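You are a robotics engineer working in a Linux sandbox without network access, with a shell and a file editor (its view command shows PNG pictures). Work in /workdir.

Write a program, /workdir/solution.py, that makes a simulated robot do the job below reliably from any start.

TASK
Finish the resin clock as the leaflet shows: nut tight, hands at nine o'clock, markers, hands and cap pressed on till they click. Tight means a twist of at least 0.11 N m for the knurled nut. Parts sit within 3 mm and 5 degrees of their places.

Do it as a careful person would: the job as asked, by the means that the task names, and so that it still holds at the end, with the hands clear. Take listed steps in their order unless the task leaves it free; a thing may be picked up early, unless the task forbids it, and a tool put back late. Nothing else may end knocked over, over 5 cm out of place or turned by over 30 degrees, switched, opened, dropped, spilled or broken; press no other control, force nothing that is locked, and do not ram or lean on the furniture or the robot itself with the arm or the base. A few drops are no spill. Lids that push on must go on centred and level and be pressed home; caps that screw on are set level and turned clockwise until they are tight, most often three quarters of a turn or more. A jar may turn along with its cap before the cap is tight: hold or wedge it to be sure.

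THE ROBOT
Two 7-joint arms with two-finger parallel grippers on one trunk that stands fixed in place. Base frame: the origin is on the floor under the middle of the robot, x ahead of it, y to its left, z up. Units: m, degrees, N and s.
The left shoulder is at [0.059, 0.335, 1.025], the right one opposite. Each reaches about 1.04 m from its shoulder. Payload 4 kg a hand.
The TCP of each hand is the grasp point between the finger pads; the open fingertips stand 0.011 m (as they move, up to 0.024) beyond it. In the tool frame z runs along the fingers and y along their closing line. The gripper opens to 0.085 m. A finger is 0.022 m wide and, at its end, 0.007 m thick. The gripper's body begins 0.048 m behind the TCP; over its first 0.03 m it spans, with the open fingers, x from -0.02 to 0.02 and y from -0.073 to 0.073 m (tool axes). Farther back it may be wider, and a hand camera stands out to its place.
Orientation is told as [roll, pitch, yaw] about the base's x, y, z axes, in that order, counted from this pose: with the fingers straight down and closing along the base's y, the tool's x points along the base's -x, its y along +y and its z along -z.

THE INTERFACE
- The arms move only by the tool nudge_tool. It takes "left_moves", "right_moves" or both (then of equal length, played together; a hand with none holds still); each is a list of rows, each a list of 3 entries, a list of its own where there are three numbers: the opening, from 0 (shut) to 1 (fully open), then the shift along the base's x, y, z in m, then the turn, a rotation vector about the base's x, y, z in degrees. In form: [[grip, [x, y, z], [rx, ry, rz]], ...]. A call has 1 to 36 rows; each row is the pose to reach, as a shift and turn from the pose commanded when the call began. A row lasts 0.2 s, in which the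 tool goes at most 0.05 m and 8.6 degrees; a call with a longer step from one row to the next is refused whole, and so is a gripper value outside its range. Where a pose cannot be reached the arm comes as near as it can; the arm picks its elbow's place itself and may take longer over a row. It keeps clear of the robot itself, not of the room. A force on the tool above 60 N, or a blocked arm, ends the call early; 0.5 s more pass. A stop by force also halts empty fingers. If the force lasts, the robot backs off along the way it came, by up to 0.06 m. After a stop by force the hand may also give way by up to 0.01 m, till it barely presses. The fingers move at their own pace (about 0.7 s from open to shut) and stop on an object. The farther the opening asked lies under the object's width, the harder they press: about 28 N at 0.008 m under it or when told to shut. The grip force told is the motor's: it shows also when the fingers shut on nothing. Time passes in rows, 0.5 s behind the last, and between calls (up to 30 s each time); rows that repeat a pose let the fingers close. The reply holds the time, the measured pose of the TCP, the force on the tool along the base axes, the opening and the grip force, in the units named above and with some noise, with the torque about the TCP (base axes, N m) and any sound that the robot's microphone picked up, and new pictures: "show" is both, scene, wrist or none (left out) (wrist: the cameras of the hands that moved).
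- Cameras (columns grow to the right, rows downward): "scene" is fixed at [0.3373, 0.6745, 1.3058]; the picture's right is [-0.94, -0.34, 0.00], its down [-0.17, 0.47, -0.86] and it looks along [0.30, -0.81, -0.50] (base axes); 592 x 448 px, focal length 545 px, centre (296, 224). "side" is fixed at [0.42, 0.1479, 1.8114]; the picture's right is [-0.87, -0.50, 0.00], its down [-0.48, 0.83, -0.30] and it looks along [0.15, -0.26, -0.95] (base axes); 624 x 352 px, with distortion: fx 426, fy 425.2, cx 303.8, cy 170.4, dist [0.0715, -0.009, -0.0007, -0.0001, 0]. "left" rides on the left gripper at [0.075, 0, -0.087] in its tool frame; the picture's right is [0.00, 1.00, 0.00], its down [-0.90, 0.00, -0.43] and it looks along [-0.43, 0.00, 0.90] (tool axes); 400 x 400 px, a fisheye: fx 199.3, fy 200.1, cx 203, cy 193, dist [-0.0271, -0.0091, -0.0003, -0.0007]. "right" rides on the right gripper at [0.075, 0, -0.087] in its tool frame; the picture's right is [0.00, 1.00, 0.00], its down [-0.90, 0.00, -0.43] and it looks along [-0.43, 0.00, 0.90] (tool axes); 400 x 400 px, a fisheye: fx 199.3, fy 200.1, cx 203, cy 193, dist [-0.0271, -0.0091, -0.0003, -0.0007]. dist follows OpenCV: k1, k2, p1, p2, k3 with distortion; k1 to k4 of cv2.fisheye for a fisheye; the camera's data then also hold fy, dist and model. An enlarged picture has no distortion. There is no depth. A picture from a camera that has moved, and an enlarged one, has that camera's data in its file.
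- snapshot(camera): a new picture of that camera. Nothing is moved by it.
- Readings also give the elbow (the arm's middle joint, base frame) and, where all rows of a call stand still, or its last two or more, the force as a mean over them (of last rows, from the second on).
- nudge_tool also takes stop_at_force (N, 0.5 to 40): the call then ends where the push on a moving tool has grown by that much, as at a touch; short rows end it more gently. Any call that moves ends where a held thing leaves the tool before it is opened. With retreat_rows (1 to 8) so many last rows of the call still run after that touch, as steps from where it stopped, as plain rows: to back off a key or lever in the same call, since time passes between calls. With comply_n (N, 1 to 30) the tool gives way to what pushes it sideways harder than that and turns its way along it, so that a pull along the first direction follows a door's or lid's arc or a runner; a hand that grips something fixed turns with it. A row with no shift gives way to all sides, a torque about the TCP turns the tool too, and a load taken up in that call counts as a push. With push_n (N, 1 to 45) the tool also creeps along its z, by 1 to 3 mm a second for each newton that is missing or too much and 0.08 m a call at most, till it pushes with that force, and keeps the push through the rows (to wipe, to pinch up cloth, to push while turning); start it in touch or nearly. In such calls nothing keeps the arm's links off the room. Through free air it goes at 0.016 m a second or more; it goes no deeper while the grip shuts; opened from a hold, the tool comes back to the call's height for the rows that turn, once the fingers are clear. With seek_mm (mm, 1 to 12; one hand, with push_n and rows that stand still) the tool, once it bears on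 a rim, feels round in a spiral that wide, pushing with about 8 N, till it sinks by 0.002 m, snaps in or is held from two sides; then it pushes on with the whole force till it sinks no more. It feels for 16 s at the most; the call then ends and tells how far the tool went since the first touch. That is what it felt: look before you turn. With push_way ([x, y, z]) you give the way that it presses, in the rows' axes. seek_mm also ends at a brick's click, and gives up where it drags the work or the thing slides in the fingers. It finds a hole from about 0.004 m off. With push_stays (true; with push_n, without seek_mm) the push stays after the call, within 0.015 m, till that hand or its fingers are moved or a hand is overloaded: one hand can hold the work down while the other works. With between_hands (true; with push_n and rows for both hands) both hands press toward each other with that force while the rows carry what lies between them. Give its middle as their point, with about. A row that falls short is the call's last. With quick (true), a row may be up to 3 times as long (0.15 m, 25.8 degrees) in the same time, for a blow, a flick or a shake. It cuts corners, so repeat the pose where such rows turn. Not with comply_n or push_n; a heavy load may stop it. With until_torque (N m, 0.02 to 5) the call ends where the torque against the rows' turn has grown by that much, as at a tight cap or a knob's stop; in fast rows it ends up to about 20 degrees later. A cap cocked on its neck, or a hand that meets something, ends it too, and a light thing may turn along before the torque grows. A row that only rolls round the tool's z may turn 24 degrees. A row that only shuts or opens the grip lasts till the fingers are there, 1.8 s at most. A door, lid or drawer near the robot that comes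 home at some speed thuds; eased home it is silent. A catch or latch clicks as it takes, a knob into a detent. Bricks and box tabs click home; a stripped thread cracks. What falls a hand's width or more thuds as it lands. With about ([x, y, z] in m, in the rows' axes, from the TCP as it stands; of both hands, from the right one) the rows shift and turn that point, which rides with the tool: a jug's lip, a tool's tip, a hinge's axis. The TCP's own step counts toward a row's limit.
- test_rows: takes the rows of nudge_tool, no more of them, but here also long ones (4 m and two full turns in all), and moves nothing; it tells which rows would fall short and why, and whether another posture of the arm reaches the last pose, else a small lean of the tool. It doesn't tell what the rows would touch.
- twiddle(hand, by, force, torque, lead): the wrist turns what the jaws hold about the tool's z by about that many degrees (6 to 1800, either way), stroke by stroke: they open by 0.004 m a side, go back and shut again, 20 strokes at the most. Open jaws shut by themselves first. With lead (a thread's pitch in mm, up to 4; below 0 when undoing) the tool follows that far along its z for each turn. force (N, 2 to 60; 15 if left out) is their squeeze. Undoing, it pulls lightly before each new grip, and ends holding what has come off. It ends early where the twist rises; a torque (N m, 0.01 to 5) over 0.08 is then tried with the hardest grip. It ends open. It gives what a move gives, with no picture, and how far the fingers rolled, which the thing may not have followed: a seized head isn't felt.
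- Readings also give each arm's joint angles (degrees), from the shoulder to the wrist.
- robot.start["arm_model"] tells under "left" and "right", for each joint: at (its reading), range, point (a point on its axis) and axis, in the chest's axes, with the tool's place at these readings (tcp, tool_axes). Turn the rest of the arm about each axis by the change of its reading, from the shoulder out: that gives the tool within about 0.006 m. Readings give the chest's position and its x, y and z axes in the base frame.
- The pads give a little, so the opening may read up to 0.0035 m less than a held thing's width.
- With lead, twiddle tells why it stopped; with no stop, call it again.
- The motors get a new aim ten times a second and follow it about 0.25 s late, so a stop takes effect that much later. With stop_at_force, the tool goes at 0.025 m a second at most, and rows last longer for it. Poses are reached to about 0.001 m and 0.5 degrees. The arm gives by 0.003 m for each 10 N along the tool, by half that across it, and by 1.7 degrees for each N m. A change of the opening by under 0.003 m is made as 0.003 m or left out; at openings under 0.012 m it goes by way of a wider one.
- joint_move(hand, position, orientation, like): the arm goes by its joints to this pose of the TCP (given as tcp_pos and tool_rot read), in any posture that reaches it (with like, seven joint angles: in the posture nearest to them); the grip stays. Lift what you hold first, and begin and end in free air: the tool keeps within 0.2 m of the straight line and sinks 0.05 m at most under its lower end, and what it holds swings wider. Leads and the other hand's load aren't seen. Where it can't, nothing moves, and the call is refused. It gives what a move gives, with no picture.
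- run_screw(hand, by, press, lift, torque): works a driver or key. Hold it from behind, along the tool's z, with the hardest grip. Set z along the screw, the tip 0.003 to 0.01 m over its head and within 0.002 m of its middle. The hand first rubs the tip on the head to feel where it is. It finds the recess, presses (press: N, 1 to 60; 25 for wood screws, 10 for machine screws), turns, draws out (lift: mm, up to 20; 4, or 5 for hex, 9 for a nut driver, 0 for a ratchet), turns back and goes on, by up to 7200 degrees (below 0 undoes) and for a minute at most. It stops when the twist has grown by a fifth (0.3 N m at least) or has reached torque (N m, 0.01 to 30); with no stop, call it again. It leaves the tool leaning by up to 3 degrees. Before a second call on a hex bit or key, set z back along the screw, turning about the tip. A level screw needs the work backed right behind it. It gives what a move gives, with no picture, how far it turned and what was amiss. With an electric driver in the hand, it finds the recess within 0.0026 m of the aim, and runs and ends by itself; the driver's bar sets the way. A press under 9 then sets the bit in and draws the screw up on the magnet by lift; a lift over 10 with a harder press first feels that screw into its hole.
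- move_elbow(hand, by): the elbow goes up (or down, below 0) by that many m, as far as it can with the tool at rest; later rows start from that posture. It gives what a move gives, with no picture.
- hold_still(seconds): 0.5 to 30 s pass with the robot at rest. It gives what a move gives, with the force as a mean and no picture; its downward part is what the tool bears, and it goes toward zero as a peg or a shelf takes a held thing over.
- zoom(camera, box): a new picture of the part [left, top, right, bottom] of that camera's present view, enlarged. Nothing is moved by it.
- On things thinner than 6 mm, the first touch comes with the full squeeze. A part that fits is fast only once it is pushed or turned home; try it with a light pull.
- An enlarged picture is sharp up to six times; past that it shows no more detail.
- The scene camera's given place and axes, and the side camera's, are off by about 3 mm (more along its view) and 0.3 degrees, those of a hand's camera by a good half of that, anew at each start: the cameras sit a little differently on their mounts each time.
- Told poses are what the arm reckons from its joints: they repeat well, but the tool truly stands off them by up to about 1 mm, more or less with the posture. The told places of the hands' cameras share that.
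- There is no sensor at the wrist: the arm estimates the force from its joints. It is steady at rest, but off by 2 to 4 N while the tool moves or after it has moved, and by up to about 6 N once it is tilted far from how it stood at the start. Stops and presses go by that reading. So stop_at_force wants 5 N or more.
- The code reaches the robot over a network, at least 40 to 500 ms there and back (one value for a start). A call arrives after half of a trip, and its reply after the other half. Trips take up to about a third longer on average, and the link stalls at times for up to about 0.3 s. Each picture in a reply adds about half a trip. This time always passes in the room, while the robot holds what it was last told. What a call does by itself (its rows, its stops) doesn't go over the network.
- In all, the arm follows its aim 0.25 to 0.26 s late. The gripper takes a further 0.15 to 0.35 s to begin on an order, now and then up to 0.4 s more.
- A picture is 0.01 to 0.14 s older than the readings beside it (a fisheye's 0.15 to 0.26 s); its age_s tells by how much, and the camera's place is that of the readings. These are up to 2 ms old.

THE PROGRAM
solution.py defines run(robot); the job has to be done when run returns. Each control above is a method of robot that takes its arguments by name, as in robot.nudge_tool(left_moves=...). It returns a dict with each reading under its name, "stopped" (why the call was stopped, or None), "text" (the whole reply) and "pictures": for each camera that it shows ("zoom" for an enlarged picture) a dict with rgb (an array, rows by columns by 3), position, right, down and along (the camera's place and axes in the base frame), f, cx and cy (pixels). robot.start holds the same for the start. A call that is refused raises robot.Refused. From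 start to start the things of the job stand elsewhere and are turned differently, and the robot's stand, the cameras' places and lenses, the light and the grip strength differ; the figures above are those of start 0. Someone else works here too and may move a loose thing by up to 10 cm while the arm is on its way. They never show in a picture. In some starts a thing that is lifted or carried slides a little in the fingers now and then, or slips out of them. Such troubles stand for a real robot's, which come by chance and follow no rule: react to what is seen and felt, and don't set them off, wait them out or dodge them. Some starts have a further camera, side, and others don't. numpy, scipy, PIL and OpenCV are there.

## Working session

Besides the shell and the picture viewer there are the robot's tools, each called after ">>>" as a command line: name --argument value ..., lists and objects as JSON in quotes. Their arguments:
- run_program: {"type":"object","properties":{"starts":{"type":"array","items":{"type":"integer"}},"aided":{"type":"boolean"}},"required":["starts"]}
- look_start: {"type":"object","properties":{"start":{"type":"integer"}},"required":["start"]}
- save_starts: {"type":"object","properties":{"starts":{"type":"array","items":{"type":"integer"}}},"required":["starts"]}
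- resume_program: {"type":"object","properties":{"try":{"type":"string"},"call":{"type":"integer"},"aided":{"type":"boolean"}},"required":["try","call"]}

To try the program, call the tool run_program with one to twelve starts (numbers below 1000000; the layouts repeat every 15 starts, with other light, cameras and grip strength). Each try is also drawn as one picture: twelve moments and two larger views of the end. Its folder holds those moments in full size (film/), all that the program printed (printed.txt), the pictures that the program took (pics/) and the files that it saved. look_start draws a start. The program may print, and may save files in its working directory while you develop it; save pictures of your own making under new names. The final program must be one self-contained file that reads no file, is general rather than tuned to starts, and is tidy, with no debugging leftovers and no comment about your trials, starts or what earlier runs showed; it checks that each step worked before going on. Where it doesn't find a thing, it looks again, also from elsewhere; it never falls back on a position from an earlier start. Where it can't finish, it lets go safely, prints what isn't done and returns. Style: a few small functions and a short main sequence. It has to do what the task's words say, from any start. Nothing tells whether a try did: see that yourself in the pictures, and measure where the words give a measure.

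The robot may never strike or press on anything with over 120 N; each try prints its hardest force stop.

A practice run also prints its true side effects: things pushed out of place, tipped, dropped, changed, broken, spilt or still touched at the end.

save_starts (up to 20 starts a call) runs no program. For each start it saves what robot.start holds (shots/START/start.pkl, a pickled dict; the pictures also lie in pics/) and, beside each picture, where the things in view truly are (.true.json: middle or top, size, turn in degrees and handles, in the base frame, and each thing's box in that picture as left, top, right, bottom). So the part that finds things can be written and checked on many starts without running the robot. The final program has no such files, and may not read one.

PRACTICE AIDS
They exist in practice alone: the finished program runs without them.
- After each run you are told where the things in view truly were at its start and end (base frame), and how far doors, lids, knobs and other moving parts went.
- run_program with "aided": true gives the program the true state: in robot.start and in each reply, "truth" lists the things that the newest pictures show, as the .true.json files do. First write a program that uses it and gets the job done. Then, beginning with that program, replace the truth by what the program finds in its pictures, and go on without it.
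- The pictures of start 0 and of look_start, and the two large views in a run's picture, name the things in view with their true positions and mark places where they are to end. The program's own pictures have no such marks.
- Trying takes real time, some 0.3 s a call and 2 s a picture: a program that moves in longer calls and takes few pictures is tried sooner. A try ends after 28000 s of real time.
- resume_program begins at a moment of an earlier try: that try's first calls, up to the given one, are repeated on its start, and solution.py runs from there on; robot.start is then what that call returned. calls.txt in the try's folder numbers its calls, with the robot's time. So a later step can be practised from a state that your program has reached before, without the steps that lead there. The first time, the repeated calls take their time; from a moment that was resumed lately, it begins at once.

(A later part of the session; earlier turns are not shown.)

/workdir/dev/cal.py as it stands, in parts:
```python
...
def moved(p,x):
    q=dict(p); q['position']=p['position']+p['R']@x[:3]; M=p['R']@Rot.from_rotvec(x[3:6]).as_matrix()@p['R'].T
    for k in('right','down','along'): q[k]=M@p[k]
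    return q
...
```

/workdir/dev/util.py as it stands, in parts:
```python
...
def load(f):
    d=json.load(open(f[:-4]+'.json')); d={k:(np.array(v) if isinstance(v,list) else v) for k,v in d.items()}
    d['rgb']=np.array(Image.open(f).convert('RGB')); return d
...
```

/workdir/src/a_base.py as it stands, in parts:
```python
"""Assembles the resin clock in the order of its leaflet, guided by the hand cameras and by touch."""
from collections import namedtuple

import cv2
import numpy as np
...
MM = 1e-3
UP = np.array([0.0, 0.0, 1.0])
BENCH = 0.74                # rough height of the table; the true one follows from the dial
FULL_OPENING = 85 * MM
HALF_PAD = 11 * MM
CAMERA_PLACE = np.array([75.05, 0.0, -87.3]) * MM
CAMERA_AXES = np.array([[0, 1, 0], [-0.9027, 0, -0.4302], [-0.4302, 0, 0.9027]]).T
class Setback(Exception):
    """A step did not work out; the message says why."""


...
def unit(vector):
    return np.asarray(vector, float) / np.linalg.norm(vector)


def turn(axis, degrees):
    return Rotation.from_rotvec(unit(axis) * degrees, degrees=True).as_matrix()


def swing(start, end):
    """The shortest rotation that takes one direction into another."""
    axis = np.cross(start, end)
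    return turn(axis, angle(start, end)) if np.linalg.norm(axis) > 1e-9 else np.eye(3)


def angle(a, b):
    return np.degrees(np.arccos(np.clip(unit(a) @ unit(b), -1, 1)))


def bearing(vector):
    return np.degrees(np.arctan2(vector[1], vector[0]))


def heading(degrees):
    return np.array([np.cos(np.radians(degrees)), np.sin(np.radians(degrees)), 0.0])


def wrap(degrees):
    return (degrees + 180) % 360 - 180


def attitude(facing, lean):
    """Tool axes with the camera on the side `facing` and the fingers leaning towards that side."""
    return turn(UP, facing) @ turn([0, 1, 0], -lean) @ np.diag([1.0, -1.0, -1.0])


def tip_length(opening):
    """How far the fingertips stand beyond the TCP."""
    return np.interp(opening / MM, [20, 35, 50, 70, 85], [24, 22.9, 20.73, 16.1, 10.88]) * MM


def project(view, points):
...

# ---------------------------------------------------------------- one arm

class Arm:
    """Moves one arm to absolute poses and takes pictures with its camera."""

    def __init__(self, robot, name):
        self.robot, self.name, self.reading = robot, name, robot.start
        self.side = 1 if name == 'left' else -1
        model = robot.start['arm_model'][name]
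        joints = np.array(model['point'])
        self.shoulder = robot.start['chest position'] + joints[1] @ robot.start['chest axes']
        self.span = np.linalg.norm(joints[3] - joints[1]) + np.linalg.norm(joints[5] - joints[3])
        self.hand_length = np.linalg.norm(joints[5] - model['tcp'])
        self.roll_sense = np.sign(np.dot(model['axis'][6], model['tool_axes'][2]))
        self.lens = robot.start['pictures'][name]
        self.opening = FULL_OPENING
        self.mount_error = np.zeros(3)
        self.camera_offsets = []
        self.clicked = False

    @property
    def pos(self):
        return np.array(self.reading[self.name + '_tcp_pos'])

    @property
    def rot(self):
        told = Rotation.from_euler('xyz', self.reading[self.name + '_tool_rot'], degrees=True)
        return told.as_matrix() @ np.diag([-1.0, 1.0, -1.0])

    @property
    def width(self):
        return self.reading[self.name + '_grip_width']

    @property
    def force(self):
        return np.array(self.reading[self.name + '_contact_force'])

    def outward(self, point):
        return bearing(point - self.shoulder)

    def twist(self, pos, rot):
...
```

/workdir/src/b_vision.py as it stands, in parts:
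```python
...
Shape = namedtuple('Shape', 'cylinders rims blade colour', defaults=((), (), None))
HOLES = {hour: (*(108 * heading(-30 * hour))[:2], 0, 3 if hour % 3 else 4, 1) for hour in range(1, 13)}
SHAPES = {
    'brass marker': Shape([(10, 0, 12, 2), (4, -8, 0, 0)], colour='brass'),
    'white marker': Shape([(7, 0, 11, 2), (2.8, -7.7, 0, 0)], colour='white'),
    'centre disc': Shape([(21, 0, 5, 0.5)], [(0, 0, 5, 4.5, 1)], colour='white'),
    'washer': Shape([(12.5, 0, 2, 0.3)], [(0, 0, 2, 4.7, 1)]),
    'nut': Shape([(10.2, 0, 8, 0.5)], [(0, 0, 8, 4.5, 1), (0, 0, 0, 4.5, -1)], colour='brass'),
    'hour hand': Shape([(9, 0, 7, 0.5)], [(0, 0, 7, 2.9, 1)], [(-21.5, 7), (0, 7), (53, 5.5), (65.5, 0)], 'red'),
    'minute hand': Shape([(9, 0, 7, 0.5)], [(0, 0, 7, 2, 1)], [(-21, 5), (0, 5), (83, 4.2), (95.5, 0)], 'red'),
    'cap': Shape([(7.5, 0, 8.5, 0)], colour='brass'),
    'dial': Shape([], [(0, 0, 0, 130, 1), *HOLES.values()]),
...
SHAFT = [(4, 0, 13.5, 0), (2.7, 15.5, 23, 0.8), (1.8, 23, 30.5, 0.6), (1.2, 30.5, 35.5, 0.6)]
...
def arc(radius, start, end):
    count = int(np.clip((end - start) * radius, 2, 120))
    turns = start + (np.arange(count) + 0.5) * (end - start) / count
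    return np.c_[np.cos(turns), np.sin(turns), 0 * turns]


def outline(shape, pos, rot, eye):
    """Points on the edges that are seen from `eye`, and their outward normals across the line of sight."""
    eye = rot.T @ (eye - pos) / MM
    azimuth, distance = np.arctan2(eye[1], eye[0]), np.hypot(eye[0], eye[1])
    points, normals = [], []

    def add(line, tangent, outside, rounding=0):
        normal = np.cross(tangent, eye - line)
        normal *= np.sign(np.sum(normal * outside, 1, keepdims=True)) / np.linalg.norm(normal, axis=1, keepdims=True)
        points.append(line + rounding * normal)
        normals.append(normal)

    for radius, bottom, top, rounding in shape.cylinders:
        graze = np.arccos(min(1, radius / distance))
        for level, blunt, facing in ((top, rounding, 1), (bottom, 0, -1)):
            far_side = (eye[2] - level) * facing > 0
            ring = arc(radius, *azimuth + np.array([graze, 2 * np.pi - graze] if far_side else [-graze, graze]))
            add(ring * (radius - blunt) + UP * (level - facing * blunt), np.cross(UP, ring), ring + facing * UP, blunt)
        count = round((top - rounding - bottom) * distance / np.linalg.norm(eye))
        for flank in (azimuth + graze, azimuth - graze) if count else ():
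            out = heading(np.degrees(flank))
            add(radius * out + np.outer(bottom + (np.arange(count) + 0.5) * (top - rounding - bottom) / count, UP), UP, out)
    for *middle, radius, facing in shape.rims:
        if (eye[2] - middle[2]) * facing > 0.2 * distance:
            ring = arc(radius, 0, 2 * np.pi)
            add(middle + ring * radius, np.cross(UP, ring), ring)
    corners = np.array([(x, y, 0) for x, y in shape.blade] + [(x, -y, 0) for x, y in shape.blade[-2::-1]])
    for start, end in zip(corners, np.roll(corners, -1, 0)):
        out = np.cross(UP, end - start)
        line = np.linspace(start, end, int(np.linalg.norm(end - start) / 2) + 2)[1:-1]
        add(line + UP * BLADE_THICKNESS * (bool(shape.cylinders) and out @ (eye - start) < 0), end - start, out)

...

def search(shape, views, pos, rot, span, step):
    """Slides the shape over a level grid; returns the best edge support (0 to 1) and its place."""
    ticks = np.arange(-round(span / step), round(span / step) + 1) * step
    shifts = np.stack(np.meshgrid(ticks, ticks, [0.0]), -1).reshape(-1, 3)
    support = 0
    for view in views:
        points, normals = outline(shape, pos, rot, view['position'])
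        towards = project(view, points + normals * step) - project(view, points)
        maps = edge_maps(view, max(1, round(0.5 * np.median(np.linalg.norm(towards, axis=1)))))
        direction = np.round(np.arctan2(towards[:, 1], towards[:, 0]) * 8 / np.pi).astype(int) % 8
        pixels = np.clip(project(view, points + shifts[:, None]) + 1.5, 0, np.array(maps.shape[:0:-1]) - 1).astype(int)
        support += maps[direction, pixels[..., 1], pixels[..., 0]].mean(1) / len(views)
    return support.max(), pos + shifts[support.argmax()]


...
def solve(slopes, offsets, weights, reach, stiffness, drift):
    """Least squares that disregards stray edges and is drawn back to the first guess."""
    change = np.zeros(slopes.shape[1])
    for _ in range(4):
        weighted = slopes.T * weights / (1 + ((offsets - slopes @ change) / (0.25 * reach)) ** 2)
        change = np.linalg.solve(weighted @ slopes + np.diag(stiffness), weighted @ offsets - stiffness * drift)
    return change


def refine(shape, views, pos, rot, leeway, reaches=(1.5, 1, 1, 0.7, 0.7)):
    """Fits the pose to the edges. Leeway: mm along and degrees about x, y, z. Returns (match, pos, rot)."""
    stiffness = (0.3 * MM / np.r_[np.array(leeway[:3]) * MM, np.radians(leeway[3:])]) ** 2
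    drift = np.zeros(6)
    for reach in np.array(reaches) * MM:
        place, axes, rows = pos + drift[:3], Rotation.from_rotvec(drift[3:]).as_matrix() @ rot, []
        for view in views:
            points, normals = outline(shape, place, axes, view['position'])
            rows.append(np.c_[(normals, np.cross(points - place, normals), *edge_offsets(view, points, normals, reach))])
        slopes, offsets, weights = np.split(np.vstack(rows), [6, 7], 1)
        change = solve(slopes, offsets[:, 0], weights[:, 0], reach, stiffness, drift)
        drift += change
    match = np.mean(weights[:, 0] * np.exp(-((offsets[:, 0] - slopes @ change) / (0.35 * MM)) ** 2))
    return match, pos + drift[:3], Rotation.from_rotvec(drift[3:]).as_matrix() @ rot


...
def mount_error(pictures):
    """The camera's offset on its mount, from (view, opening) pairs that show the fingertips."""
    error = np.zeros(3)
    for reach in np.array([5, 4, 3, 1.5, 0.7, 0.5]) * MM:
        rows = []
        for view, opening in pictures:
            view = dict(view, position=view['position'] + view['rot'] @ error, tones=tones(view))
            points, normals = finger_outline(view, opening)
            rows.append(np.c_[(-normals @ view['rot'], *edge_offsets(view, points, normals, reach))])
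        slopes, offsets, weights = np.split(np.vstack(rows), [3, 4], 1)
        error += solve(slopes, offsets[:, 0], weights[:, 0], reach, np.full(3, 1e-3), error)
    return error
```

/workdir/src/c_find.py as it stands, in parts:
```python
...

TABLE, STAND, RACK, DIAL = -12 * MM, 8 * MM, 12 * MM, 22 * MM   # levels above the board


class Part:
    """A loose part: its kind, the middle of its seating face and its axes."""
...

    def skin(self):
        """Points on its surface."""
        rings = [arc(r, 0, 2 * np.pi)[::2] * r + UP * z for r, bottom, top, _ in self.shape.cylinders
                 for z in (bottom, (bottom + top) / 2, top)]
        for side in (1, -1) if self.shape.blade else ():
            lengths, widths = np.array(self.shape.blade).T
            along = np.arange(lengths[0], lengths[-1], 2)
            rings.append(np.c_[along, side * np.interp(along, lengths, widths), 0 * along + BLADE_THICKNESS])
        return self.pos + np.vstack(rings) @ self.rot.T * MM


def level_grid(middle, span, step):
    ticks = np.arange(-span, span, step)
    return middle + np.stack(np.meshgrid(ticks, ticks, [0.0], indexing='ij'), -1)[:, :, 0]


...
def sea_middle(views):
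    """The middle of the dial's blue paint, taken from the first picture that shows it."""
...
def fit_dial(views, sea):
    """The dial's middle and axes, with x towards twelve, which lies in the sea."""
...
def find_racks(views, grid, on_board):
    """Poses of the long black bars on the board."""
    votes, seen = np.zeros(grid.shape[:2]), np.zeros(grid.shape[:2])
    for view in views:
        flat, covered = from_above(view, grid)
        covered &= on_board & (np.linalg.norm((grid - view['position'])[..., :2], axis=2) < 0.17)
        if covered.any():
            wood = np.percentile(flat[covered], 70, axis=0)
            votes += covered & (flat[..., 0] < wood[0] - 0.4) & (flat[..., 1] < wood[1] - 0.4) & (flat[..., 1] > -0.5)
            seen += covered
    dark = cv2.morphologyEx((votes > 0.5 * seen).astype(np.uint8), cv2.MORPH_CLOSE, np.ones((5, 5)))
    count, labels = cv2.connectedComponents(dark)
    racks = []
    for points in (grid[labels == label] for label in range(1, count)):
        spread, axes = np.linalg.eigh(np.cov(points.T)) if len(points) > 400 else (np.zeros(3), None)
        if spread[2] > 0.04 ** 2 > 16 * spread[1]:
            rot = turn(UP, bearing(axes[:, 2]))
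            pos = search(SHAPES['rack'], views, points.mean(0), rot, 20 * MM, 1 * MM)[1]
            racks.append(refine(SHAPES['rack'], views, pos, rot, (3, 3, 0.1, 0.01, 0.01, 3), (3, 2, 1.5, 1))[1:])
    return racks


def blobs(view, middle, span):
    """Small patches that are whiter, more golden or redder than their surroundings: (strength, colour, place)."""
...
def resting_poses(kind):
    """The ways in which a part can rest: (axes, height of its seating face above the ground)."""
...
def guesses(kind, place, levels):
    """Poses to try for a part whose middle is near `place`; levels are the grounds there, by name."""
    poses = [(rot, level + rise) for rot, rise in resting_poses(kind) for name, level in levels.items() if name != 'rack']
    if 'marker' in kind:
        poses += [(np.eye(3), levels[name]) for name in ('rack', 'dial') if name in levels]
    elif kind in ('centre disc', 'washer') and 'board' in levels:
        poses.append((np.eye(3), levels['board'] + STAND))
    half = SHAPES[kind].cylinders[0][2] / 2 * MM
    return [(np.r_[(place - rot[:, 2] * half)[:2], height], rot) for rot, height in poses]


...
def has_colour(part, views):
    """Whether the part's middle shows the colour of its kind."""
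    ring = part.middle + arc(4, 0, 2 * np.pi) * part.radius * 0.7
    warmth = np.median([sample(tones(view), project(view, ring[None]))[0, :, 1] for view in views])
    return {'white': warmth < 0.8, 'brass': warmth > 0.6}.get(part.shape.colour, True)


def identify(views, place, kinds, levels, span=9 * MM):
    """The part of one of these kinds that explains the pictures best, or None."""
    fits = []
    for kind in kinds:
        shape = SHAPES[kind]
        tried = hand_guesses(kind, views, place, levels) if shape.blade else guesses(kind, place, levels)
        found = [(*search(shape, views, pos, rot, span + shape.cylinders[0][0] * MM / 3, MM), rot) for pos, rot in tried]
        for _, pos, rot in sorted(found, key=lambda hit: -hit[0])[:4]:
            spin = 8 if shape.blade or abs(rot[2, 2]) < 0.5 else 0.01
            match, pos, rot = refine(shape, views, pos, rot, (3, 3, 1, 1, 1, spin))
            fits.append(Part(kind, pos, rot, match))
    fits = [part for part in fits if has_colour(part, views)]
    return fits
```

```bash
cd /workdir && python3 - <<'E'
s=open('src/a_base.py').read()
a=s.index('# ---------------------------------------------------------------- one arm')
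s=s[:a]+'''# ---------------------------------------------------------------- one arm

class Arm:
    """Moves one arm to absolute poses and takes pictures with its camera."""

    def __init__(self, robot, name):
        self.robot, self.name, self.reading = robot, name, robot.start
        self.side = 1 if name == 'left' else -1
        model = robot.start['arm_model'][name]
        joints = np.array(model['point'])
        self.shoulder = robot.start['chest position'] + joints[1] @ robot.start['chest axes']
        self.span = np.linalg.norm(joints[3] - joints[1]) + np.linalg.norm(joints[5] - joints[3])
        self.hand_length = np.linalg.norm(joints[5] - model['tcp'])
        self.roll_sense = np.sign(np.dot(model['axis'][6], model['tool_axes'][2]))
        self.lens = robot.start['pictures'][name]
        self.opening = FULL_OPENING
        self.cruise = BENCH + 0.2       # lowest height of the TCP on its way between places
        self.mount_error = np.zeros(3)
        self.camera_offsets = []
        self.load = None                # the held part, in tool axes
        self.clicked = False

    @property
    def pos(self):
        return np.array(self.reading[self.name + '_tcp_pos'])

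    @property
    def rot(self):
        told = Rotation.from_euler('xyz', self.reading[self.name + '_tool_rot'], degrees=True)
        return told.as_matrix() @ np.diag([-1.0, 1.0, -1.0])

    @property
    def width(self):
        return self.reading[self.name + '_grip_width']

    @property
    def held(self):
        return self.load.moved(self.pos, self.rot)

    @held.setter
    def held(self, part):
        self.load = part.moved(-self.pos @ self.rot, self.rot.T)

    def outward(self, point):
        return bearing(point - self.shoulder)

    def twist(self, pos, rot):
        """Bearing of the camera's side, counted so that the wrist never passes its stop."""
        facing = bearing(swing(rot[:, 2], -UP) @ rot[:, 0])
        return self.outward(pos) + wrap(facing - self.outward(pos))

    def reaches(self, pos, rot):
        wrist = pos - self.hand_length * rot[:, 2]
        return (np.linalg.norm(wrist - self.shoulder) < self.span - 12 * MM
                and abs(self.twist(pos, rot) - self.outward(pos)) < 140)

    def least_lean(self, point, start):
        """The smallest outward lean, from `start` on, with which the TCP gets to the point."""
        return next((lean for lean in range(start, 50) if self.reaches(point, attitude(self.outward(point), lean))), 50)

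    def call(self, control, **arguments):
        reply = control(**arguments)
        self.clicked |= any(line.startswith('heard') and ('snap' in line or 'click' in line)
                            for line in reply['text'].splitlines())
        if self.name + '_tcp_pos' in reply:
            self.reading = reply
        return reply

    def play(self, rows, **options):
        """Sends rows of (shift, turn); returns why they were stopped, or None."""
        grip = float(np.clip(self.opening / FULL_OPENING, 0, 1))
        moves = [[grip, [float(v) for v in shift], [float(v) for v in spin]] for shift, spin in rows]
        return self.call(self.robot.nudge_tool, **{self.name + '_moves': moves}, **options)['stopped']

    def glide(self, pos, rot, step, **options):
        """Goes in a straight line to the pose; returns why it was stopped, or None."""
        pos0, rot0 = self.pos, self.rot
        twist0, twist1 = self.twist(pos0, rot0), self.twist(pos, rot)
        turning = angle(rot0[:, 2], rot[:, 2]) * 1.2 + abs(twist1 - twist0)
        count = int(max(np.linalg.norm(pos - pos0) / step, turning / 7.5)) + 1
        path = [(pos0 + s * (pos - pos0),
                 swing(-UP, rot0[:, 2] * (1 - s) + rot[:, 2] * s) @ attitude(twist0 + s * (twist1 - twist0), 0))
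                for s in np.arange(1, count + 1) / count]
        for first in range(0, count, 22):
            rows = [(p - pos0, Rotation.from_matrix(r @ rot0.T).as_rotvec(degrees=True))
                    for p, r in path[first:first + 22]]
            stopped = self.play(rows + rows[-1:] * 2, **options)
            if stopped:
                return stopped
            pos0, rot0 = path[first:first + 22][-1]
        return None

    def move(self, pos, rot=None):
        stopped = self.glide(pos, self.rot if rot is None else rot, 40 * MM)
        if stopped:
            raise Setback(stopped)

    def rise(self):
        if self.pos[2] < self.cruise - 4 * MM:
            self.move(at_height(self.pos, self.cruise))

    def travel(self, pos, rot):
        """Goes to the pose over the top of everything on the bench."""
        self.rise()
        self.move(at_height(pos, max(pos[2], self.cruise)), rot)
        if pos[2] < self.cruise:
            self.move(pos, rot)

    def park(self):
        rest = self.shoulder + [0.39, 0.085 * self.side, 0.025]
        if np.linalg.norm(self.pos - rest) > 20 * MM:
            self.travel(rest, attitude(0, 0))

    def feel(self, pos, force=7):
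        """Goes slowly towards the place until it touches something."""
        self.glide(pos, self.rot, 2.5 * MM, stop_at_force=force)

    def push(self, force):
        self.play([(np.zeros(3), np.zeros(3))] * 4, push_n=force, push_way=[0, 0, -1])

    def grip(self, opening):
        self.opening = opening
        self.play([(np.zeros(3), np.zeros(3))])

    def release(self):
        self.load = None
        self.grip(max(self.width + 8 * MM, 14 * MM))

    def unwind(self):
        """Rolls the last joint to the middle of its range."""
        roll = -self.roll_sense * self.reading[self.name + '_joint angles'][6]
        self.play([(np.zeros(3), self.rot[:, 2] * roll * min(s, 1)) for s in np.arange(1, 12) / 9])

    def look(self, point, radius):
        """An enlarged picture of the surroundings of a point, with the camera's corrected place."""
        axes = self.rot @ CAMERA_AXES
        eye = self.pos + self.rot @ CAMERA_PLACE
        camera = dict(self.lens, position=eye, right=axes[:, 0], down=axes[:, 1], along=axes[:, 2])
        half = max(24, np.arctan(radius / np.linalg.norm(point - eye)) * camera['f'])
        size = np.array(camera['rgb'].shape[1::-1])
        middle = np.clip(project(camera, point), half, size - half)
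        box = np.clip([middle - half, middle + half], 0, size).round().astype(int)
        view = dict(self.call(self.robot.zoom, camera=self.name, box=box.ravel().tolist())['pictures']['zoom'])
        axes = np.array([view['right'], view['down'], view['along']]).T
        rot = Rotation.from_matrix(axes @ CAMERA_AXES.T).as_matrix()
        self.camera_offsets.append(self.pos + rot @ CAMERA_PLACE - view['position'])
        told = view['position'] + np.median(self.camera_offsets, axis=0)
        view.update(position=told + rot @ self.mount_error, tcp=told - rot @ CAMERA_PLACE, rot=rot)
        return view

    def perch(self, eye):
        """Brings the camera to `eye`, looking about straight down."""
        tried = (attitude(self.outward(eye), lean) for lean in range(16, 50, 4))
        rot = next((rot for rot in tried if self.reaches(eye - rot @ CAMERA_PLACE, rot)), attitude(self.outward(eye), 50))
        self.travel(eye - rot @ CAMERA_PLACE, rot)

    def look_from(self, offset, point, radius):
        self.perch(point + offset)
        return self.look(point, radius)
'''
s=s.replace('''def attitude(facing, lean):''','''def at_height(point, height):
    return np.array([point[0], point[1], height])


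def distance(a, b):
    """Distance on the level."""
    return np.linalg.norm((np.asarray(a) - b)[..., :2], axis=-1)


def attitude(facing, lean):''')
open('src/a_base.py','w').write(s)

s=open('src/b_vision.py').read()
s=s.replace("azimuth, distance = np.arctan2","azimuth, away = np.arctan2").replace("radius / distance))","radius / away))").replace("* distance / np.linalg.norm(eye)","* away / np.linalg.norm(eye)").replace("> 0.2 * distance:","> 0.2 * away:")
s=s.replace('''def search(shape, views, pos, rot, span, step):
    """Slides the shape over a level grid; returns''','''def search(shape, views, pos, rot, span, step, frame=np.eye(3)):
    """Slides the shape over a grid along the frame's x and y; returns''')
s=s.replace("-1).reshape(-1, 3)\n    support","-1).reshape(-1, 3) @ frame.T\n    support")
s=s.replace("np.linalg.solve(weighted @ slopes + np.diag(stiffness), weighted @ offsets - stiffness * drift)","np.linalg.solve(weighted @ slopes + stiffness, weighted @ offsets - stiffness @ drift)")
s=s.replace('''reaches=(1.5, 1, 1, 0.7, 0.7)):
    """Fits the pose to the edges. Leeway: mm along and degrees about x, y, z. Returns (match, pos, rot)."""
    stiffness = (0.3 * MM / np.r_[np.array(leeway[:3]) * MM, np.radians(leeway[3:])]) ** 2
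''','''reaches=(1.5, 1, 1, 0.7, 0.7), frame=np.eye(3)):
    """Fits the pose to the edges. Leeway: mm along and degrees about the frame's axes. Returns (match, pos, rot)."""
    root = np.kron(np.eye(2), frame) * 0.3 * MM / np.r_[np.array(leeway[:3]) * MM, np.radians(leeway[3:])]
    stiffness = root @ root.T
''')
s=s.replace("np.full(3, 1e-3), error","np.eye(3) * 1e-3, error")
s=s.replace("""    'cap': Shape([(7.5, 0, 8.5, 0)], colour='brass'),""","""    'cap': Shape([(7.5, 0, 12, 5)], colour='brass'),""")
open('src/b_vision.py','w').write(s)

s=open('src/c_find.py').read()
s=s.replace('''    def skin(self):''','''    def moved(self, shift, rot):
        return Part(self.kind, shift + rot @ self.pos, rot @ self.rot, self.match)

    def skin(self):''')
s=s.replace("(np.linalg.norm((grid - view['position'])[..., :2], axis=2) < 0.17)","(distance(grid, view['position']) < 0.17)")
s=s.replace('''    poses = [(rot, level + rise) for rot, rise in resting_poses(kind) for name, level in levels.items() if name != 'rack']
    if 'marker' in kind:
        poses += [(np.eye(3), levels[name]) for name in ('rack', 'dial') if name in levels]
''','''    poses = [(rot, level + rise) for rot, rise in resting_poses(kind) for level in levels.values()]
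    if 'marker' in kind:
        poses += [(np.eye(3), levels[name] + rise) for name, rise in (('rack', 0), ('dial', 4 * MM)) if name in levels]
''')
s=s.replace('''    fits = [part for part in fits if has_colour(part, views)]
    return fits
''','''    return max((part for part in fits if part.match > LEAST_MATCH and has_colour(part, views)),
               key=lambda part: part.match, default=None)


def relocate(part, views, span, leeway, frame=np.eye(3)):
    """The part as these pictures show it, near its expected pose; None if it is not there."""
    pos = search(part.shape, views, part.pos, part.rot, span, 0.7 * MM, frame)[1]
    match, pos, rot = refine(part.shape, views, pos, part.rot, leeway, frame=frame)
    found = Part(part.kind, pos, rot, match)
    return found if match > LEAST_MATCH and has_colour(found, views) else None
''')
s=s.replace("# levels above the board\n","# levels above the board\nLEAST_MATCH = 0.25\n")
open('src/c_find.py','w').write(s)
E
cat > src/d_bench.py <<'E'

# ---------------------------------------------------------------- what is known about the bench

KIT = {'brass marker': 4, 'white marker': 8, 'centre disc': 1, 'washer': 1, 'nut': 1,
       'hour hand': 1, 'minute hand': 1, 'cap': 1}
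LOOKALIKES = {'white': ('white marker', 'centre disc', 'washer'), 'brass': ('brass marker', 'washer', 'nut', 'cap'),
              'red': ('hour hand', 'minute hand')}
TILES = [(x, side * y) for side in (1, -1)
         for x, y in ((-0.14, 0.1), (0.05, 0.1), (0.05, 0.28), (-0.14, 0.28), (-0.14, 0.46), (0.05, 0.46))]


class Bench:
    """The two arms, the fixtures, and the parts that are loose or fitted."""

    def __init__(self, robot):
        self.robot = robot
        self.arms = [Arm(robot, 'left'), Arm(robot, 'right')]
        self.dial, self.axes = np.zeros(3), np.eye(3)
        self.board, self.racks, self.stands = None, [], []
        self.loose, self.fitted = [], []
        self.last_seen = None       # where to begin the search for a lost part

    def other(self, arm):
        return self.arms[arm is self.arms[0]]

    def use(self, arm):
        self.other(arm).park()
        return arm

    def arm_for(self, place):
        return self.use(min(self.arms, key=lambda arm: distance(place, arm.shoulder)))

    def on_dial(self, x, y, z=0.0):
        return self.dial + self.axes @ [x, y, z]

    def hole(self, hour):
        return self.on_dial(*np.array(HOLES[hour][:3]) * MM)

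    def grounds(self, points, margin=0.0):
        """For each kind of ground: its height, and which of the points lie over it."""
        def over(bar, shape):
            return (abs((points - bar[0]) @ bar[1])[..., :2] < np.array(shape.blade[1]) * MM + margin).all(-1)

        board = self.dial[2] - DIAL
        return {'table': (board + TABLE, distance(points, self.dial) >= 0),
                'board': (board, over(self.board, SHAPES['board'])),
                'rack': (board + RACK, sum(over(rack, SHAPES['rack']) for rack in self.racks) > 0),
                'dial': (board + DIAL, distance(points, self.dial) < 0.13 + margin)}

    def height(self, points):
        return np.max([np.broadcast_to(over, points.shape[:-1]) * level for level, over in self.grounds(points).values()], 0)

    def levels(self, place):
        """The grounds on which a part near this place may rest."""
        heights = self.height(place + np.vstack([np.zeros(3), arc(2, 0, 2 * np.pi) * 14 * MM]))
        return {name: level for name, (level, _) in self.grounds(place).items() if level in heights}

    def obstacles(self, place, floor, without=None):
        """Points on everything around the place that stands higher than `floor`."""
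        ground = np.vstack([level_grid(place, span, step).reshape(-1, 3) for span, step in ((0.05, 2 * MM), (0.2, 12 * MM))])
        ground[:, 2] = self.height(ground)
        shaft = self.dial + np.outer(np.arange(0, 36, 3) * MM, UP)
        back = self.board[0] + self.board[1][:, 0] * SHAPES['board'].blade[1][0] * MM
        leaflet = [back + self.board[1] @ [0.45 * (z - TABLE), y, z]
                   for z in np.arange(0.05, 0.3, 0.02) for y in np.arange(-0.5, 0.5, 0.02)]
        parts = [part.skin() for part in self.loose + self.fitted + self.stands if part is not without]
        points = np.vstack([ground, shaft, leaflet, *parts])
        return points[(points[:, 2] > floor + MM) & (distance(points, place) < 0.2)]

    def count(self, kind):
        return sum(part.kind == kind for part in self.fitted)

    def missing(self):
        return [kind for kind in KIT if self.count(kind) + sum(part.kind == kind for part in self.loose) < KIT[kind]]

    def explains(self, place):
        return distance(place, self.dial) < 10 * MM or any(
            min(distance(part.skin(), place).min() + 2 * MM, distance(part.middle, place) - part.radius) < 4 * MM
            or part.shape.blade and distance(part.skin(), place).min() < 10 * MM for part in self.loose + self.fitted)


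def rough_dial(bench):
    """A first fix on the dial, from the opening pictures or else from new ones."""
    arm = bench.use(bench.arms[1])
    looks = (arm.look_from([-0.1, 0, 0.4], np.array([0.7, y, BENCH]), 0.3) for y in (-0.1, 0.2, -0.4))
    sea = sea_middle(chain(bench.robot.start['pictures'].values(), looks))
    if sea is None:
        raise Setback('the dial was not found')
    bench.dial, bench.axes = fit_dial([arm.look_from([-0.08, 0, 0.33], sea, 0.2)], sea)[1:]


def calibrate(arm, dial):
    """Finds the camera's true place on the hand from the fingertips, seen against the dial."""
    arm.perch(dial + [-0.02, 0.03 * arm.side, 0.19])
    pictures = []
    for opening, sides in ((85 * MM, (-1, 1)), (50 * MM, (-1, 1)), (16 * MM, (0,))):
        arm.grip(opening)
        arm.call(arm.robot.hold_still, seconds=0.5)
        pictures += [(arm.look(arm.pos + arm.rot @ [0, side * opening / 2, 12 * MM], 22 * MM), arm.width) for side in sides]
    arm.mount_error = mount_error(pictures)
    arm.grip(FULL_OPENING)


def tile_views(bench, tiles, radius):
    for x, y in tiles:
        middle = bench.on_dial(x, y, -14 * MM)
        arm = bench.use(bench.arms[y < 0])
        arm.opening = FULL_OPENING
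        yield dict(arm.look_from([-0.02, 0, 0.314], middle, radius + 5 * MM), middle=middle, radius=radius)


def survey(bench):
    """Finds the dial, the board, the racks and all parts."""
    for arm in bench.arms:
        arm.unwind()
        arm.park()
    rough_dial(bench)
    views = []
    for arm in bench.arms[::-1]:
        bench.use(arm).cruise = bench.dial[2] + 80 * MM
        calibrate(arm, bench.dial)
        views += [arm.look_from(offset, bench.dial, 0.15) for offset in ([-0.04, 0, 0.3], [-0.05, 0.14 * arm.side, 0.28])]
    bench.dial, bench.axes = fit_dial(views, sea_middle(views))[1:]
    spots = [(arm, bench.on_dial(-0.04, 0.04 * arm.side)) for arm in bench.arms]
    bench.dial[2] = np.mean([press(bench.use(arm), spot, 0, 8) for arm, spot in spots])

    views = list(tile_views(bench, TILES, 0.11))
    pos = search(SHAPES['board'], views, bench.dial - UP * DIAL, bench.axes, 60 * MM, 3 * MM)[1]
    bench.board = refine(SHAPES['board'], views, pos, bench.axes, (5, 5, 0.01, 0.01, 0.01, 2), (4, 3, 2, 1.5))[1:]
    grid = level_grid(bench.board[0] + UP * RACK, 0.45, 2 * MM)
    grounds = bench.grounds(grid, -8 * MM)
    bench.racks = find_racks(views, grid, grounds['board'][1] & (distance(grid, bench.dial) > 0.145))
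    take_stock(bench, views, 0.11, False)


def inspect(bench, place, colours):
    """Looks at a place from two sides and notes the part that lies there."""
    arm = bench.arm_for(place)
    arm.opening = FULL_OPENING
    place = at_height(place, bench.height(place) + 8 * MM)
    eyes = [at_height(place + bench.axes[:, 1] * side * 0.12, bench.dial[2] + 0.19) for side in (1, -1)]
    eyes.sort(key=lambda eye: distance(eye, arm.pos))
    views = [arm.look_from(eye - place, place, 0.09 if 'red' in colours else 0.036) for eye in eyes]
    kinds = {kind for colour in colours for kind in LOOKALIKES[colour] if bench.count(kind) < KIT[kind]}
    part = identify(views, place, sorted(kinds), bench.levels(place))
    if part and not bench.explains(part.middle):
        bench.loose.append(part)


def take_stock(bench, views, least_strength, dial_too):
    """Inspects the patches in the pictures that may be missing parts, until none is missing."""
    for view in views:
        found = blobs(view, view['middle'], view['radius'])
        seen = []
        for strength, colour, place in sorted(found, key=lambda blob: -blob[0])[:14]:
            sight = place - view['position']
            place = place + sight * (bench.height(place) + 8 * MM - place[2]) / sight[2]
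            if (strength > least_strength and set(LOOKALIKES[colour]) & set(bench.missing()) and not bench.explains(place)
                    and (dial_too or distance(place, bench.dial) > 0.135)
                    and all(distance(place, old) > 10 * MM or colour != hue for old, hue in seen)):
                seen.append((place, colour))
                inspect(bench, place, [colour])
        if not bench.missing():
            return


def find(bench, kind):
    """The loose parts of this kind; looks again, ever more widely, if there is none."""
    for radius, least_strength, stagger in ((0.11, 0.11, 0), (0.15, 0.06, 0.04)):
        if not any(part.kind == kind for part in bench.loose):
            start = bench.dial if bench.last_seen is None else bench.last_seen
            tiles = sorted(np.array(TILES) * [1, 1 + 4 * stagger] + [stagger / 2, 0],
                           key=lambda tile: distance(bench.on_dial(*tile), start))
            take_stock(bench, tile_views(bench, tiles, radius), least_strength, True)
    parts = [part for part in bench.loose if part.kind == kind]
    if not parts:
        raise Unfinished('no %s was found' % kind)
    return parts
E
cat > src/e_plan.py <<'E'

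# ---------------------------------------------------------------- choosing a grasp

# width: of the part between the pads; merit: a bonus in mm of clearance
Grasp = namedtuple('Grasp', 'pos rot width opening merit')
# How far the lowest corner of the pads, their toe, should stand above each part's seating face
TOE_RISE = {'brass marker': -2.5 * MM, 'white marker': -2.5 * MM, 'centre disc': -3 * MM, 'washer': -3.5 * MM}
TOE_GAP = 1.2 * MM


def pad_pose(point, rot, along, width):
    """The TCP that puts the pads' end edge, `along` from the toe, at the point."""
    return point - rot @ [along - HALF_PAD, 0, tip_length(width)]


def clearance(grasp, points):
    """The gap between the points and the hand, over the whole closing stroke."""
    inner, outer, tip = np.array([grasp.width / 2, grasp.opening / 2, tip_length(grasp.width)]) / MM
    boxes = np.array([[(-11, inner, -48), (11, outer + 7, tip)], [(-11, inner, -48), (11, outer + 16, tip - 17)],
                      [(-20, inner, -85), (20, outer + 40, tip - 35)], [(-20, 0, -85), (20, 73, -48)],
                      [(-54, 0, -170), (98, 50, -85)]])[:, :, None] * MM
    local = (points - grasp.pos) @ grasp.rot
    local[:, 1] = abs(local[:, 1])
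    gaps = np.maximum(boxes[:, 0] - local, local - boxes[:, 1])
    return (np.linalg.norm(np.maximum(gaps, 0), axis=2) + np.minimum(gaps.max(2), 0)).min(initial=1)


def best_grasp(bench, arm, part, grasps, least_gap=1.2 * MM):
    """The reachable grasp with the most room, or None."""
    points = bench.obstacles(part.middle, ground_under(bench, part), part)
    if part.shape.blade:
        points = np.vstack([points, part.skin()[distance(part.skin(), part.pos) > part.radius + MM]])
    best, best_score = None, -np.inf
    for grasp in sorted(grasps, key=lambda grasp: -grasp.merit):
        if grasp.merit + 4 > best_score and arm.reaches(grasp.pos, grasp.rot):
            gap = clearance(grasp, points)
            if gap > least_gap and min(gap / MM, 4) + grasp.merit > best_score:
                best, best_score = grasp, min(gap / MM, 4) + grasp.merit
    return best


def ground_under(bench, part):
    """The height of what the part rests on."""
    top = max(part.pos[2], part.skin()[:, 2].min()) if part.upright else part.skin()[:, 2].min()
    levels = list(bench.levels(part.middle).values())
    return max((level for level in levels if level < top + 4 * MM), default=min(levels))


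def rim_grasp(part, facing, lean, rise):
    """Takes an upright part by its rim, with the toe `rise` above its seating face."""
    slope = max(np.sin(np.radians(abs(lean))), 0.01)
    along = np.clip(min(1.8 * MM, part.height / 4 - min(rise, 0)) / slope, 3 * MM, HALF_PAD)
    rot, width = attitude(facing, lean), 2 * part.radius
    return Grasp(pad_pose(part.pos + UP * (rise + along * slope), rot, along, width), rot, width, width + 10 * MM, 0)


def upright_grasps(bench, arm, part, seat, way):
    """Grasps with which the arm can also set the part on its seat, its blade pointing that way if it has one."""
    rise = max(TOE_RISE.get(part.kind, MM), ground_under(bench, part) + min(TOE_GAP, part.height / 5) - part.pos[2])
    for lean, aside in product(range(15, 46, 3), range(-135, 136, 5)):
        facing = arm.outward(part.pos) + aside
        last_facing = facing + way - bearing(part.rot[:, 0]) if part.shape.blade else arm.outward(seat)
        if part.upright and arm.reaches(seat + UP * 70 * MM, attitude(last_facing, lean)):
            askew = abs(wrap(2 * (facing - bearing(part.rot[:, 0])))) / 2 if part.shape.blade else aside / 4
            yield rim_grasp(part, facing, lean, rise)._replace(merit=-0.1 * lean - 0.05 * abs(askew))


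def pin_grasps(arm, part):
    """Grasps of a lying or upturned marker by its pin, which leave its head free."""
    width = 2 * part.shape.cylinders[1][0] * MM
    if abs(part.axis[2]) < 0.2:
        for side, opening in product((1, -1), (width + 10 * MM, width + 6.5 * MM)):
            rot = attitude(bearing(part.axis * side), 0)
            edge = part.pos - part.axis * 2 * MM - UP * 5.5 * MM
            yield Grasp(pad_pose(edge, rot, HALF_PAD * (1 + side), width), rot, width, opening, side + opening / MM / 4)
    elif part.axis[2] < -0.9:
        for lean, aside in product((0, 5, 10, 15), range(-120, 121, 15)):
            rot = attitude(arm.outward(part.pos) + aside, lean)
            edge = part.pos + UP * (1.5 * MM + part.radius * np.tan(np.radians(lean)))
            yield Grasp(pad_pose(edge, rot, HALF_PAD, width), rot, width, width + 10 * MM, -0.2 * lean - 0.01 * abs(aside))


def rough_grasps(bench, part):
    """Any grasp that will do to move the part; those square to its axis are preferred."""
    toe, skin = ground_under(bench, part) + TOE_GAP, part.skin() - part.middle
    for aside, lean, along, room in product(range(0, 360, 10), (0, 10, 20, 30, 40), (4, 7, 11, 15, 18), (8, 4)):
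        rot = attitude(bearing(part.axis) + aside, lean)
        low, high = (skin @ rot[:, 1]).min(), (skin @ rot[:, 1]).max()
        edge = at_height(part.middle + rot[:, 1] * (low + high) / 2, toe + along * MM * rot[2, 0])
        if edge[2] < max(part.middle[2] - 2.5 * MM, toe + 0.5 * MM):
            askew = min(abs(wrap(2 * aside)) / 2, abs(wrap(2 * aside + 180)) / 2 + 15)
            merit = room / 8 - 0.06 * askew - 0.02 * lean - 0.1 * abs(along - 11)
            yield Grasp(pad_pose(edge, rot, along * MM, high - low), rot, high - low, high - low + room * MM, merit)


def clear_spot(bench, arm, near):
    """A free place on the board that the arm reaches with its fingers straight down."""
    spots = level_grid(at_height(bench.dial, bench.dial[2] - DIAL), 0.42, 10 * MM).reshape(-1, 3)
    ring = spots[:, None] + arc(3, 0, 2 * np.pi) * 30 * MM
    flat = np.ptp(bench.height(np.concatenate([ring, (ring + spots[:, None]) / 2], 1)), axis=1) < MM
    spots = spots[flat & bench.grounds(spots)['board'][1]]
    spots[:, 2] = bench.height(spots)
    taken = np.vstack([bench.dial, *(part.skin()[::4] for part in bench.loose + bench.fitted + bench.stands)])
    room = np.minimum(distance(spots[:, None], taken).min(1), 40 * MM)
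    lean = np.array([arm.least_lean(spot + UP * 40 * MM, 0) for spot in spots])
    on_dial = spots[:, 2] > bench.dial[2] - MM
    return spots[np.argmax(room / MM - 3 * lean - 5 * on_dial - 20 * distance(spots, near))]
E
cat > src/f_skills.py <<'E'

# ---------------------------------------------------------------- handling

def check_grip(arm, width):
    if not -3.5 * MM < arm.width - width < 2 * MM:
        raise Setback('the fingers hold %.0f mm instead of %.0f' % (arm.width / MM, width / MM))


def take(arm, part, grasp, any_width=False):
    """From just above the grasp, goes down on the part and shuts the fingers."""
    arm.move(grasp.pos - grasp.rot[:, 2] * 22 * MM, grasp.rot)
    arm.feel(grasp.pos, 8)
    short = (grasp.pos - arm.pos) @ grasp.rot[:, 2]
    if short > 2.5 * MM:
        arm.move(arm.pos - grasp.rot[:, 2] * 22 * MM)
        raise Setback('the fingers met something on their way to the %s' % part.kind)
    arm.grip(0)
    arm.held = part
    if abs(arm.load.axis[1]) < 0.3:
        squared = swing(arm.load.axis, arm.load.axis * [1, 0, 1])
        arm.load = arm.load.moved((arm.load.middle * [1, 0, 1]) - squared @ arm.load.middle, squared)
    check_grip(arm, max(arm.width, 4 * MM) if any_width else grasp.width)


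def close_look(arm, part, rot):
    """A picture of the part from just short of it, with the fingers already turned for the grasp."""
    arm.travel(part.middle - rot @ [5 * MM, 0, 58 * MM], rot)
    skin = part.skin()
    return arm.look(skin.mean(0), np.linalg.norm(skin - skin.mean(0), axis=1).max() * 0.8 + 15 * MM)


def pick(bench, arm, part, grasp, any_width=False):
    """Makes sure that the part is still there, takes it and lifts it."""
    bench.use(arm).opening = grasp.opening
    bench.loose.remove(part)
    bench.last_seen = part.pos
    spin = 0.01 if abs(part.axis[2]) > 0.9 and not part.shape.blade else 5
    found = relocate(part, [close_look(arm, part, grasp.rot)], 7 * MM, (3, 3, 0.2, 0.01, 0.01, spin))
    if not found:
        raise Setback('the %s has moved' % part.kind)
    change = found.rot @ part.rot.T
    take(arm, found, grasp._replace(pos=found.pos + change @ (grasp.pos - part.pos), rot=change @ grasp.rot), any_width)
    if part.upright and part.pos[2] > ground_under(bench, part) + STAND / 2 and 'marker' not in part.kind:
        bench.stands.append(found)
    arm.rise()


def put_down(bench, arm, tip=0):
    """Sets the held part on a free spot, its axis pointing away from the arm, tipped up by so many degrees."""
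    spot = clear_spot(bench, arm, arm.pos)
    lean = angle(arm.rot[:, 2], -UP)
    poses = [attitude(arm.outward(spot) + aside, min(lean + tip, 50)) for aside in range(-120, 121, 10)]
    poses = [rot for rot in poses if arm.reaches(spot + UP * 30 * MM, rot)] or poses[12:13]
    rot = min(poses, key=lambda rot: abs(wrap(bearing(rot @ arm.load.axis) - arm.outward(spot))))
    part = arm.load.moved(np.zeros(3), rot)
    lowest = min(part.skin()[:, 2].min(), -pad_pose(np.zeros(3), rot, 0, arm.width)[2])
    pos = at_height(spot - part.middle, spot[2] - lowest)
    arm.travel(pos + UP * 12 * MM, rot)
    arm.feel(pos - UP * MM, 6)
    arm.release()
    arm.rise()
    bench.last_seen = spot
    inspect(bench, spot, [part.shape.colour or 'brass'])


def lean_for(arm, seat):
    return arm.least_lean(seat + UP * 70 * MM, 15)


def hand_over(bench, giver, seat):
    """Passes a marker that is held by its pin to the other hand, which takes it by its head."""
    taker, across = bench.other(giver), np.array([0, -giver.side, 0])
    lying = abs(giver.load.axis[2]) < 0.5
    axis = unit(across + UP) if lying else across
    meeting = bench.on_dial(-0.07, 0, 0.06 if lying else 0.1)
    second = ([0, 0, -1], [0, 0, 1]) if lying else ([1, 0, 0], [1, 0, 0])
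    rot = Rotation.align_vectors([axis, second[0]], [giver.load.axis, second[1]], [np.inf, 1])[0].as_matrix()
    giver.travel(meeting - rot @ giver.load.pos, rot)
    check_grip(giver, 2 * giver.load.shape.cylinders[1][0] * MM)

    frame = swing(UP, axis)
    grasp = rim_grasp(Part(giver.load.kind, np.zeros(3), np.eye(3)), 0, lean_for(taker, seat), MM)
    rot, taker.opening = frame @ grasp.rot, grasp.opening
    taker.travel(meeting - rot[:, 2] * 0.15, rot)
    taker.move(giver.held.middle - rot @ [5 * MM, 0, 58 * MM], rot)
    part = relocate(giver.held, [taker.look(giver.held.middle, 28 * MM)], 7 * MM, (3, 3, 0.5, 2, 2, 0.01), frame)
    if not part:
        raise Setback('the marker is not in the fingers')
    take(taker, part, grasp._replace(pos=part.pos + frame @ grasp.pos, rot=rot))
    giver.release()
    giver.move(giver.pos - giver.rot[:, 2] * 0.06)
    giver.park()
    check_grip(taker, grasp.width)
    return taker


def fetch(bench, kind, seat_for, way=0):
    """Gets a part of this kind into a hand, ready to be set upright on that arm's seat. Returns the arm."""
    for _ in range(4):
        choices = [(arm, part) for part in find(bench, kind) for arm in bench.arms]
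        choices.sort(key=lambda choice: distance(choice[0].shoulder, choice[1].pos))
        for arm, part in choices:
            grasp = best_grasp(bench, arm, part, upright_grasps(bench, arm, part, seat_for(arm), way))
            if grasp:
                pick(bench, arm, part, grasp)
                return arm
        for arm, part in choices if 'marker' in kind else ():
            grasp = best_grasp(bench, arm, part, pin_grasps(arm, part))
            if grasp:
                pick(bench, arm, part, grasp)
                return hand_over(bench, arm, seat_for(bench.other(arm)))
        rearrange(bench, choices)
    raise Setback('the %s could not be brought into a pose to be taken' % kind)


def rearrange(bench, choices):
    """Moves one of the parts out of a tight spot, or tips it onto its face."""
    for least_gap, (arm, part) in product((1.2 * MM, 0, -1.5 * MM), choices):
        grasp = best_grasp(bench, arm, part, rough_grasps(bench, part), least_gap)
        if grasp:
            pick(bench, arm, part, grasp, any_width=True)
            on_edge = not part.upright and 'marker' not in part.kind and abs(arm.load.axis[1]) < 0.3
            return put_down(bench, arm, 45 if on_edge else 0)
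    raise Unfinished('the %s lies where the fingers cannot get at it' % choices[0][1].kind)


# ---------------------------------------------------------------- fitting

def upright_pose(arm, pos, way):
    """The tool pose that stands the held part upright at `pos`, its blade pointing that way if it has one."""
    lean = np.degrees(np.arctan2(arm.load.axis[0], -arm.load.axis[2]))
    facing = way - bearing(attitude(0, lean) @ arm.load.rot[:, 0]) if arm.load.shape.blade else arm.outward(pos)
    return pos - attitude(facing, lean) @ arm.load.pos, attitude(facing, lean)


def gauge(arm, spot):
    """Touches the held part on the dial, which shows how high it sits in the fingers."""
    part = arm.held
    foot = part.pos + UP * part.shape.cylinders[-1][1] * MM
    arm.move(arm.pos + at_height(spot, foot[2]) - foot)
    arm.feel(arm.pos + UP * (spot[2] - foot[2] - 3 * MM), 6)
    arm.push(6)
    error = spot[2] - arm.held.pos[2] - part.shape.cylinders[-1][1] * MM
    if abs(error) > 7 * MM:
        raise Setback('the %s has slid too far in the fingers' % part.kind)
    arm.held = arm.held.moved(UP * error, np.eye(3))
    arm.move(arm.pos + UP * 4 * MM)


def measure_load(arm, view):
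    """Corrects the pose of the held part from a picture of the fingers."""
    part = arm.load.moved(view['tcp'], view['rot'])
    frame = turn(UP, arm.twist(view['tcp'], view['rot']))
    found = relocate(part, [view], 4 * MM, (2, 0.5, 0.3, 0.01, 2, 5 if part.shape.blade else 0.01), frame)
    if found:
        arm.load = found.moved(-view['tcp'] @ view['rot'], view['rot'].T)


def measure_seat(shape, view, expected):
    pos = search(shape, [view], expected, np.eye(3), 5 * MM, 0.7 * MM)[1]
    match, pos, _ = refine(shape, [view], pos, np.eye(3), (3, 3, 0.1, 0.01, 0.01, 0.01))
    return pos if match > LEAST_MATCH else expected


def mate(arm, seat, way, mouth, entered, pitch):
    """Lowers the held part over the seat, trying round about until it sinks from `mouth` to below `entered`."""
    spots = np.vstack([np.zeros(3), arc(1, 0, 2 * np.pi) * pitch, arc(2, 0, 2 * np.pi) * 2 * pitch])
    width = arm.width
    for spot in spots:
        pos, rot = upright_pose(arm, seat + spot + UP * (mouth + 3 * MM), way)
        arm.move(at_height(arm.pos, max(pos[2], arm.pos[2])))
        arm.move(pos, rot)
        arm.feel(pos + UP * (entered - mouth - 9 * MM), 6)
        arm.push(8)
        check_grip(arm, width)
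        if arm.held.pos[2] < seat[2] + entered:
            return at_height(arm.held.pos, seat[2])
    raise Setback('the %s does not go on' % arm.load.kind)


def press(arm, top, opening, force):
    """Presses on the point with the toes of the pads; returns the height at which they come to rest."""
    rot = attitude(arm.outward(top), arm.least_lean(top + UP * 40 * MM, 12))
    pos = pad_pose(top, rot, 0, opening)
    if distance(arm.pos, pos) > 30 * MM or angle(arm.rot[:, 0], rot[:, 0]) > 30:
        arm.travel(pos + UP * 25 * MM, rot)
    else:
        arm.move(at_height(arm.pos, pos[2] + 22 * MM))
    arm.grip(opening)
    arm.move(pos + UP * 14 * MM, rot)
    arm.feel(pos - UP * 6 * MM, 6)
    arm.push(force)
    height = top[2] + arm.pos[2] - pos[2] + force * 0.02 * MM
    arm.move(arm.pos + UP * 25 * MM)
    return height


def press_home(arm, kind, top, opening):
    """Presses until the part has clicked and stands at its final height."""
    for force in (26, 32, 40):
        excess = press(arm, top, opening, force) - top[2]
        if excess < -3 * MM:
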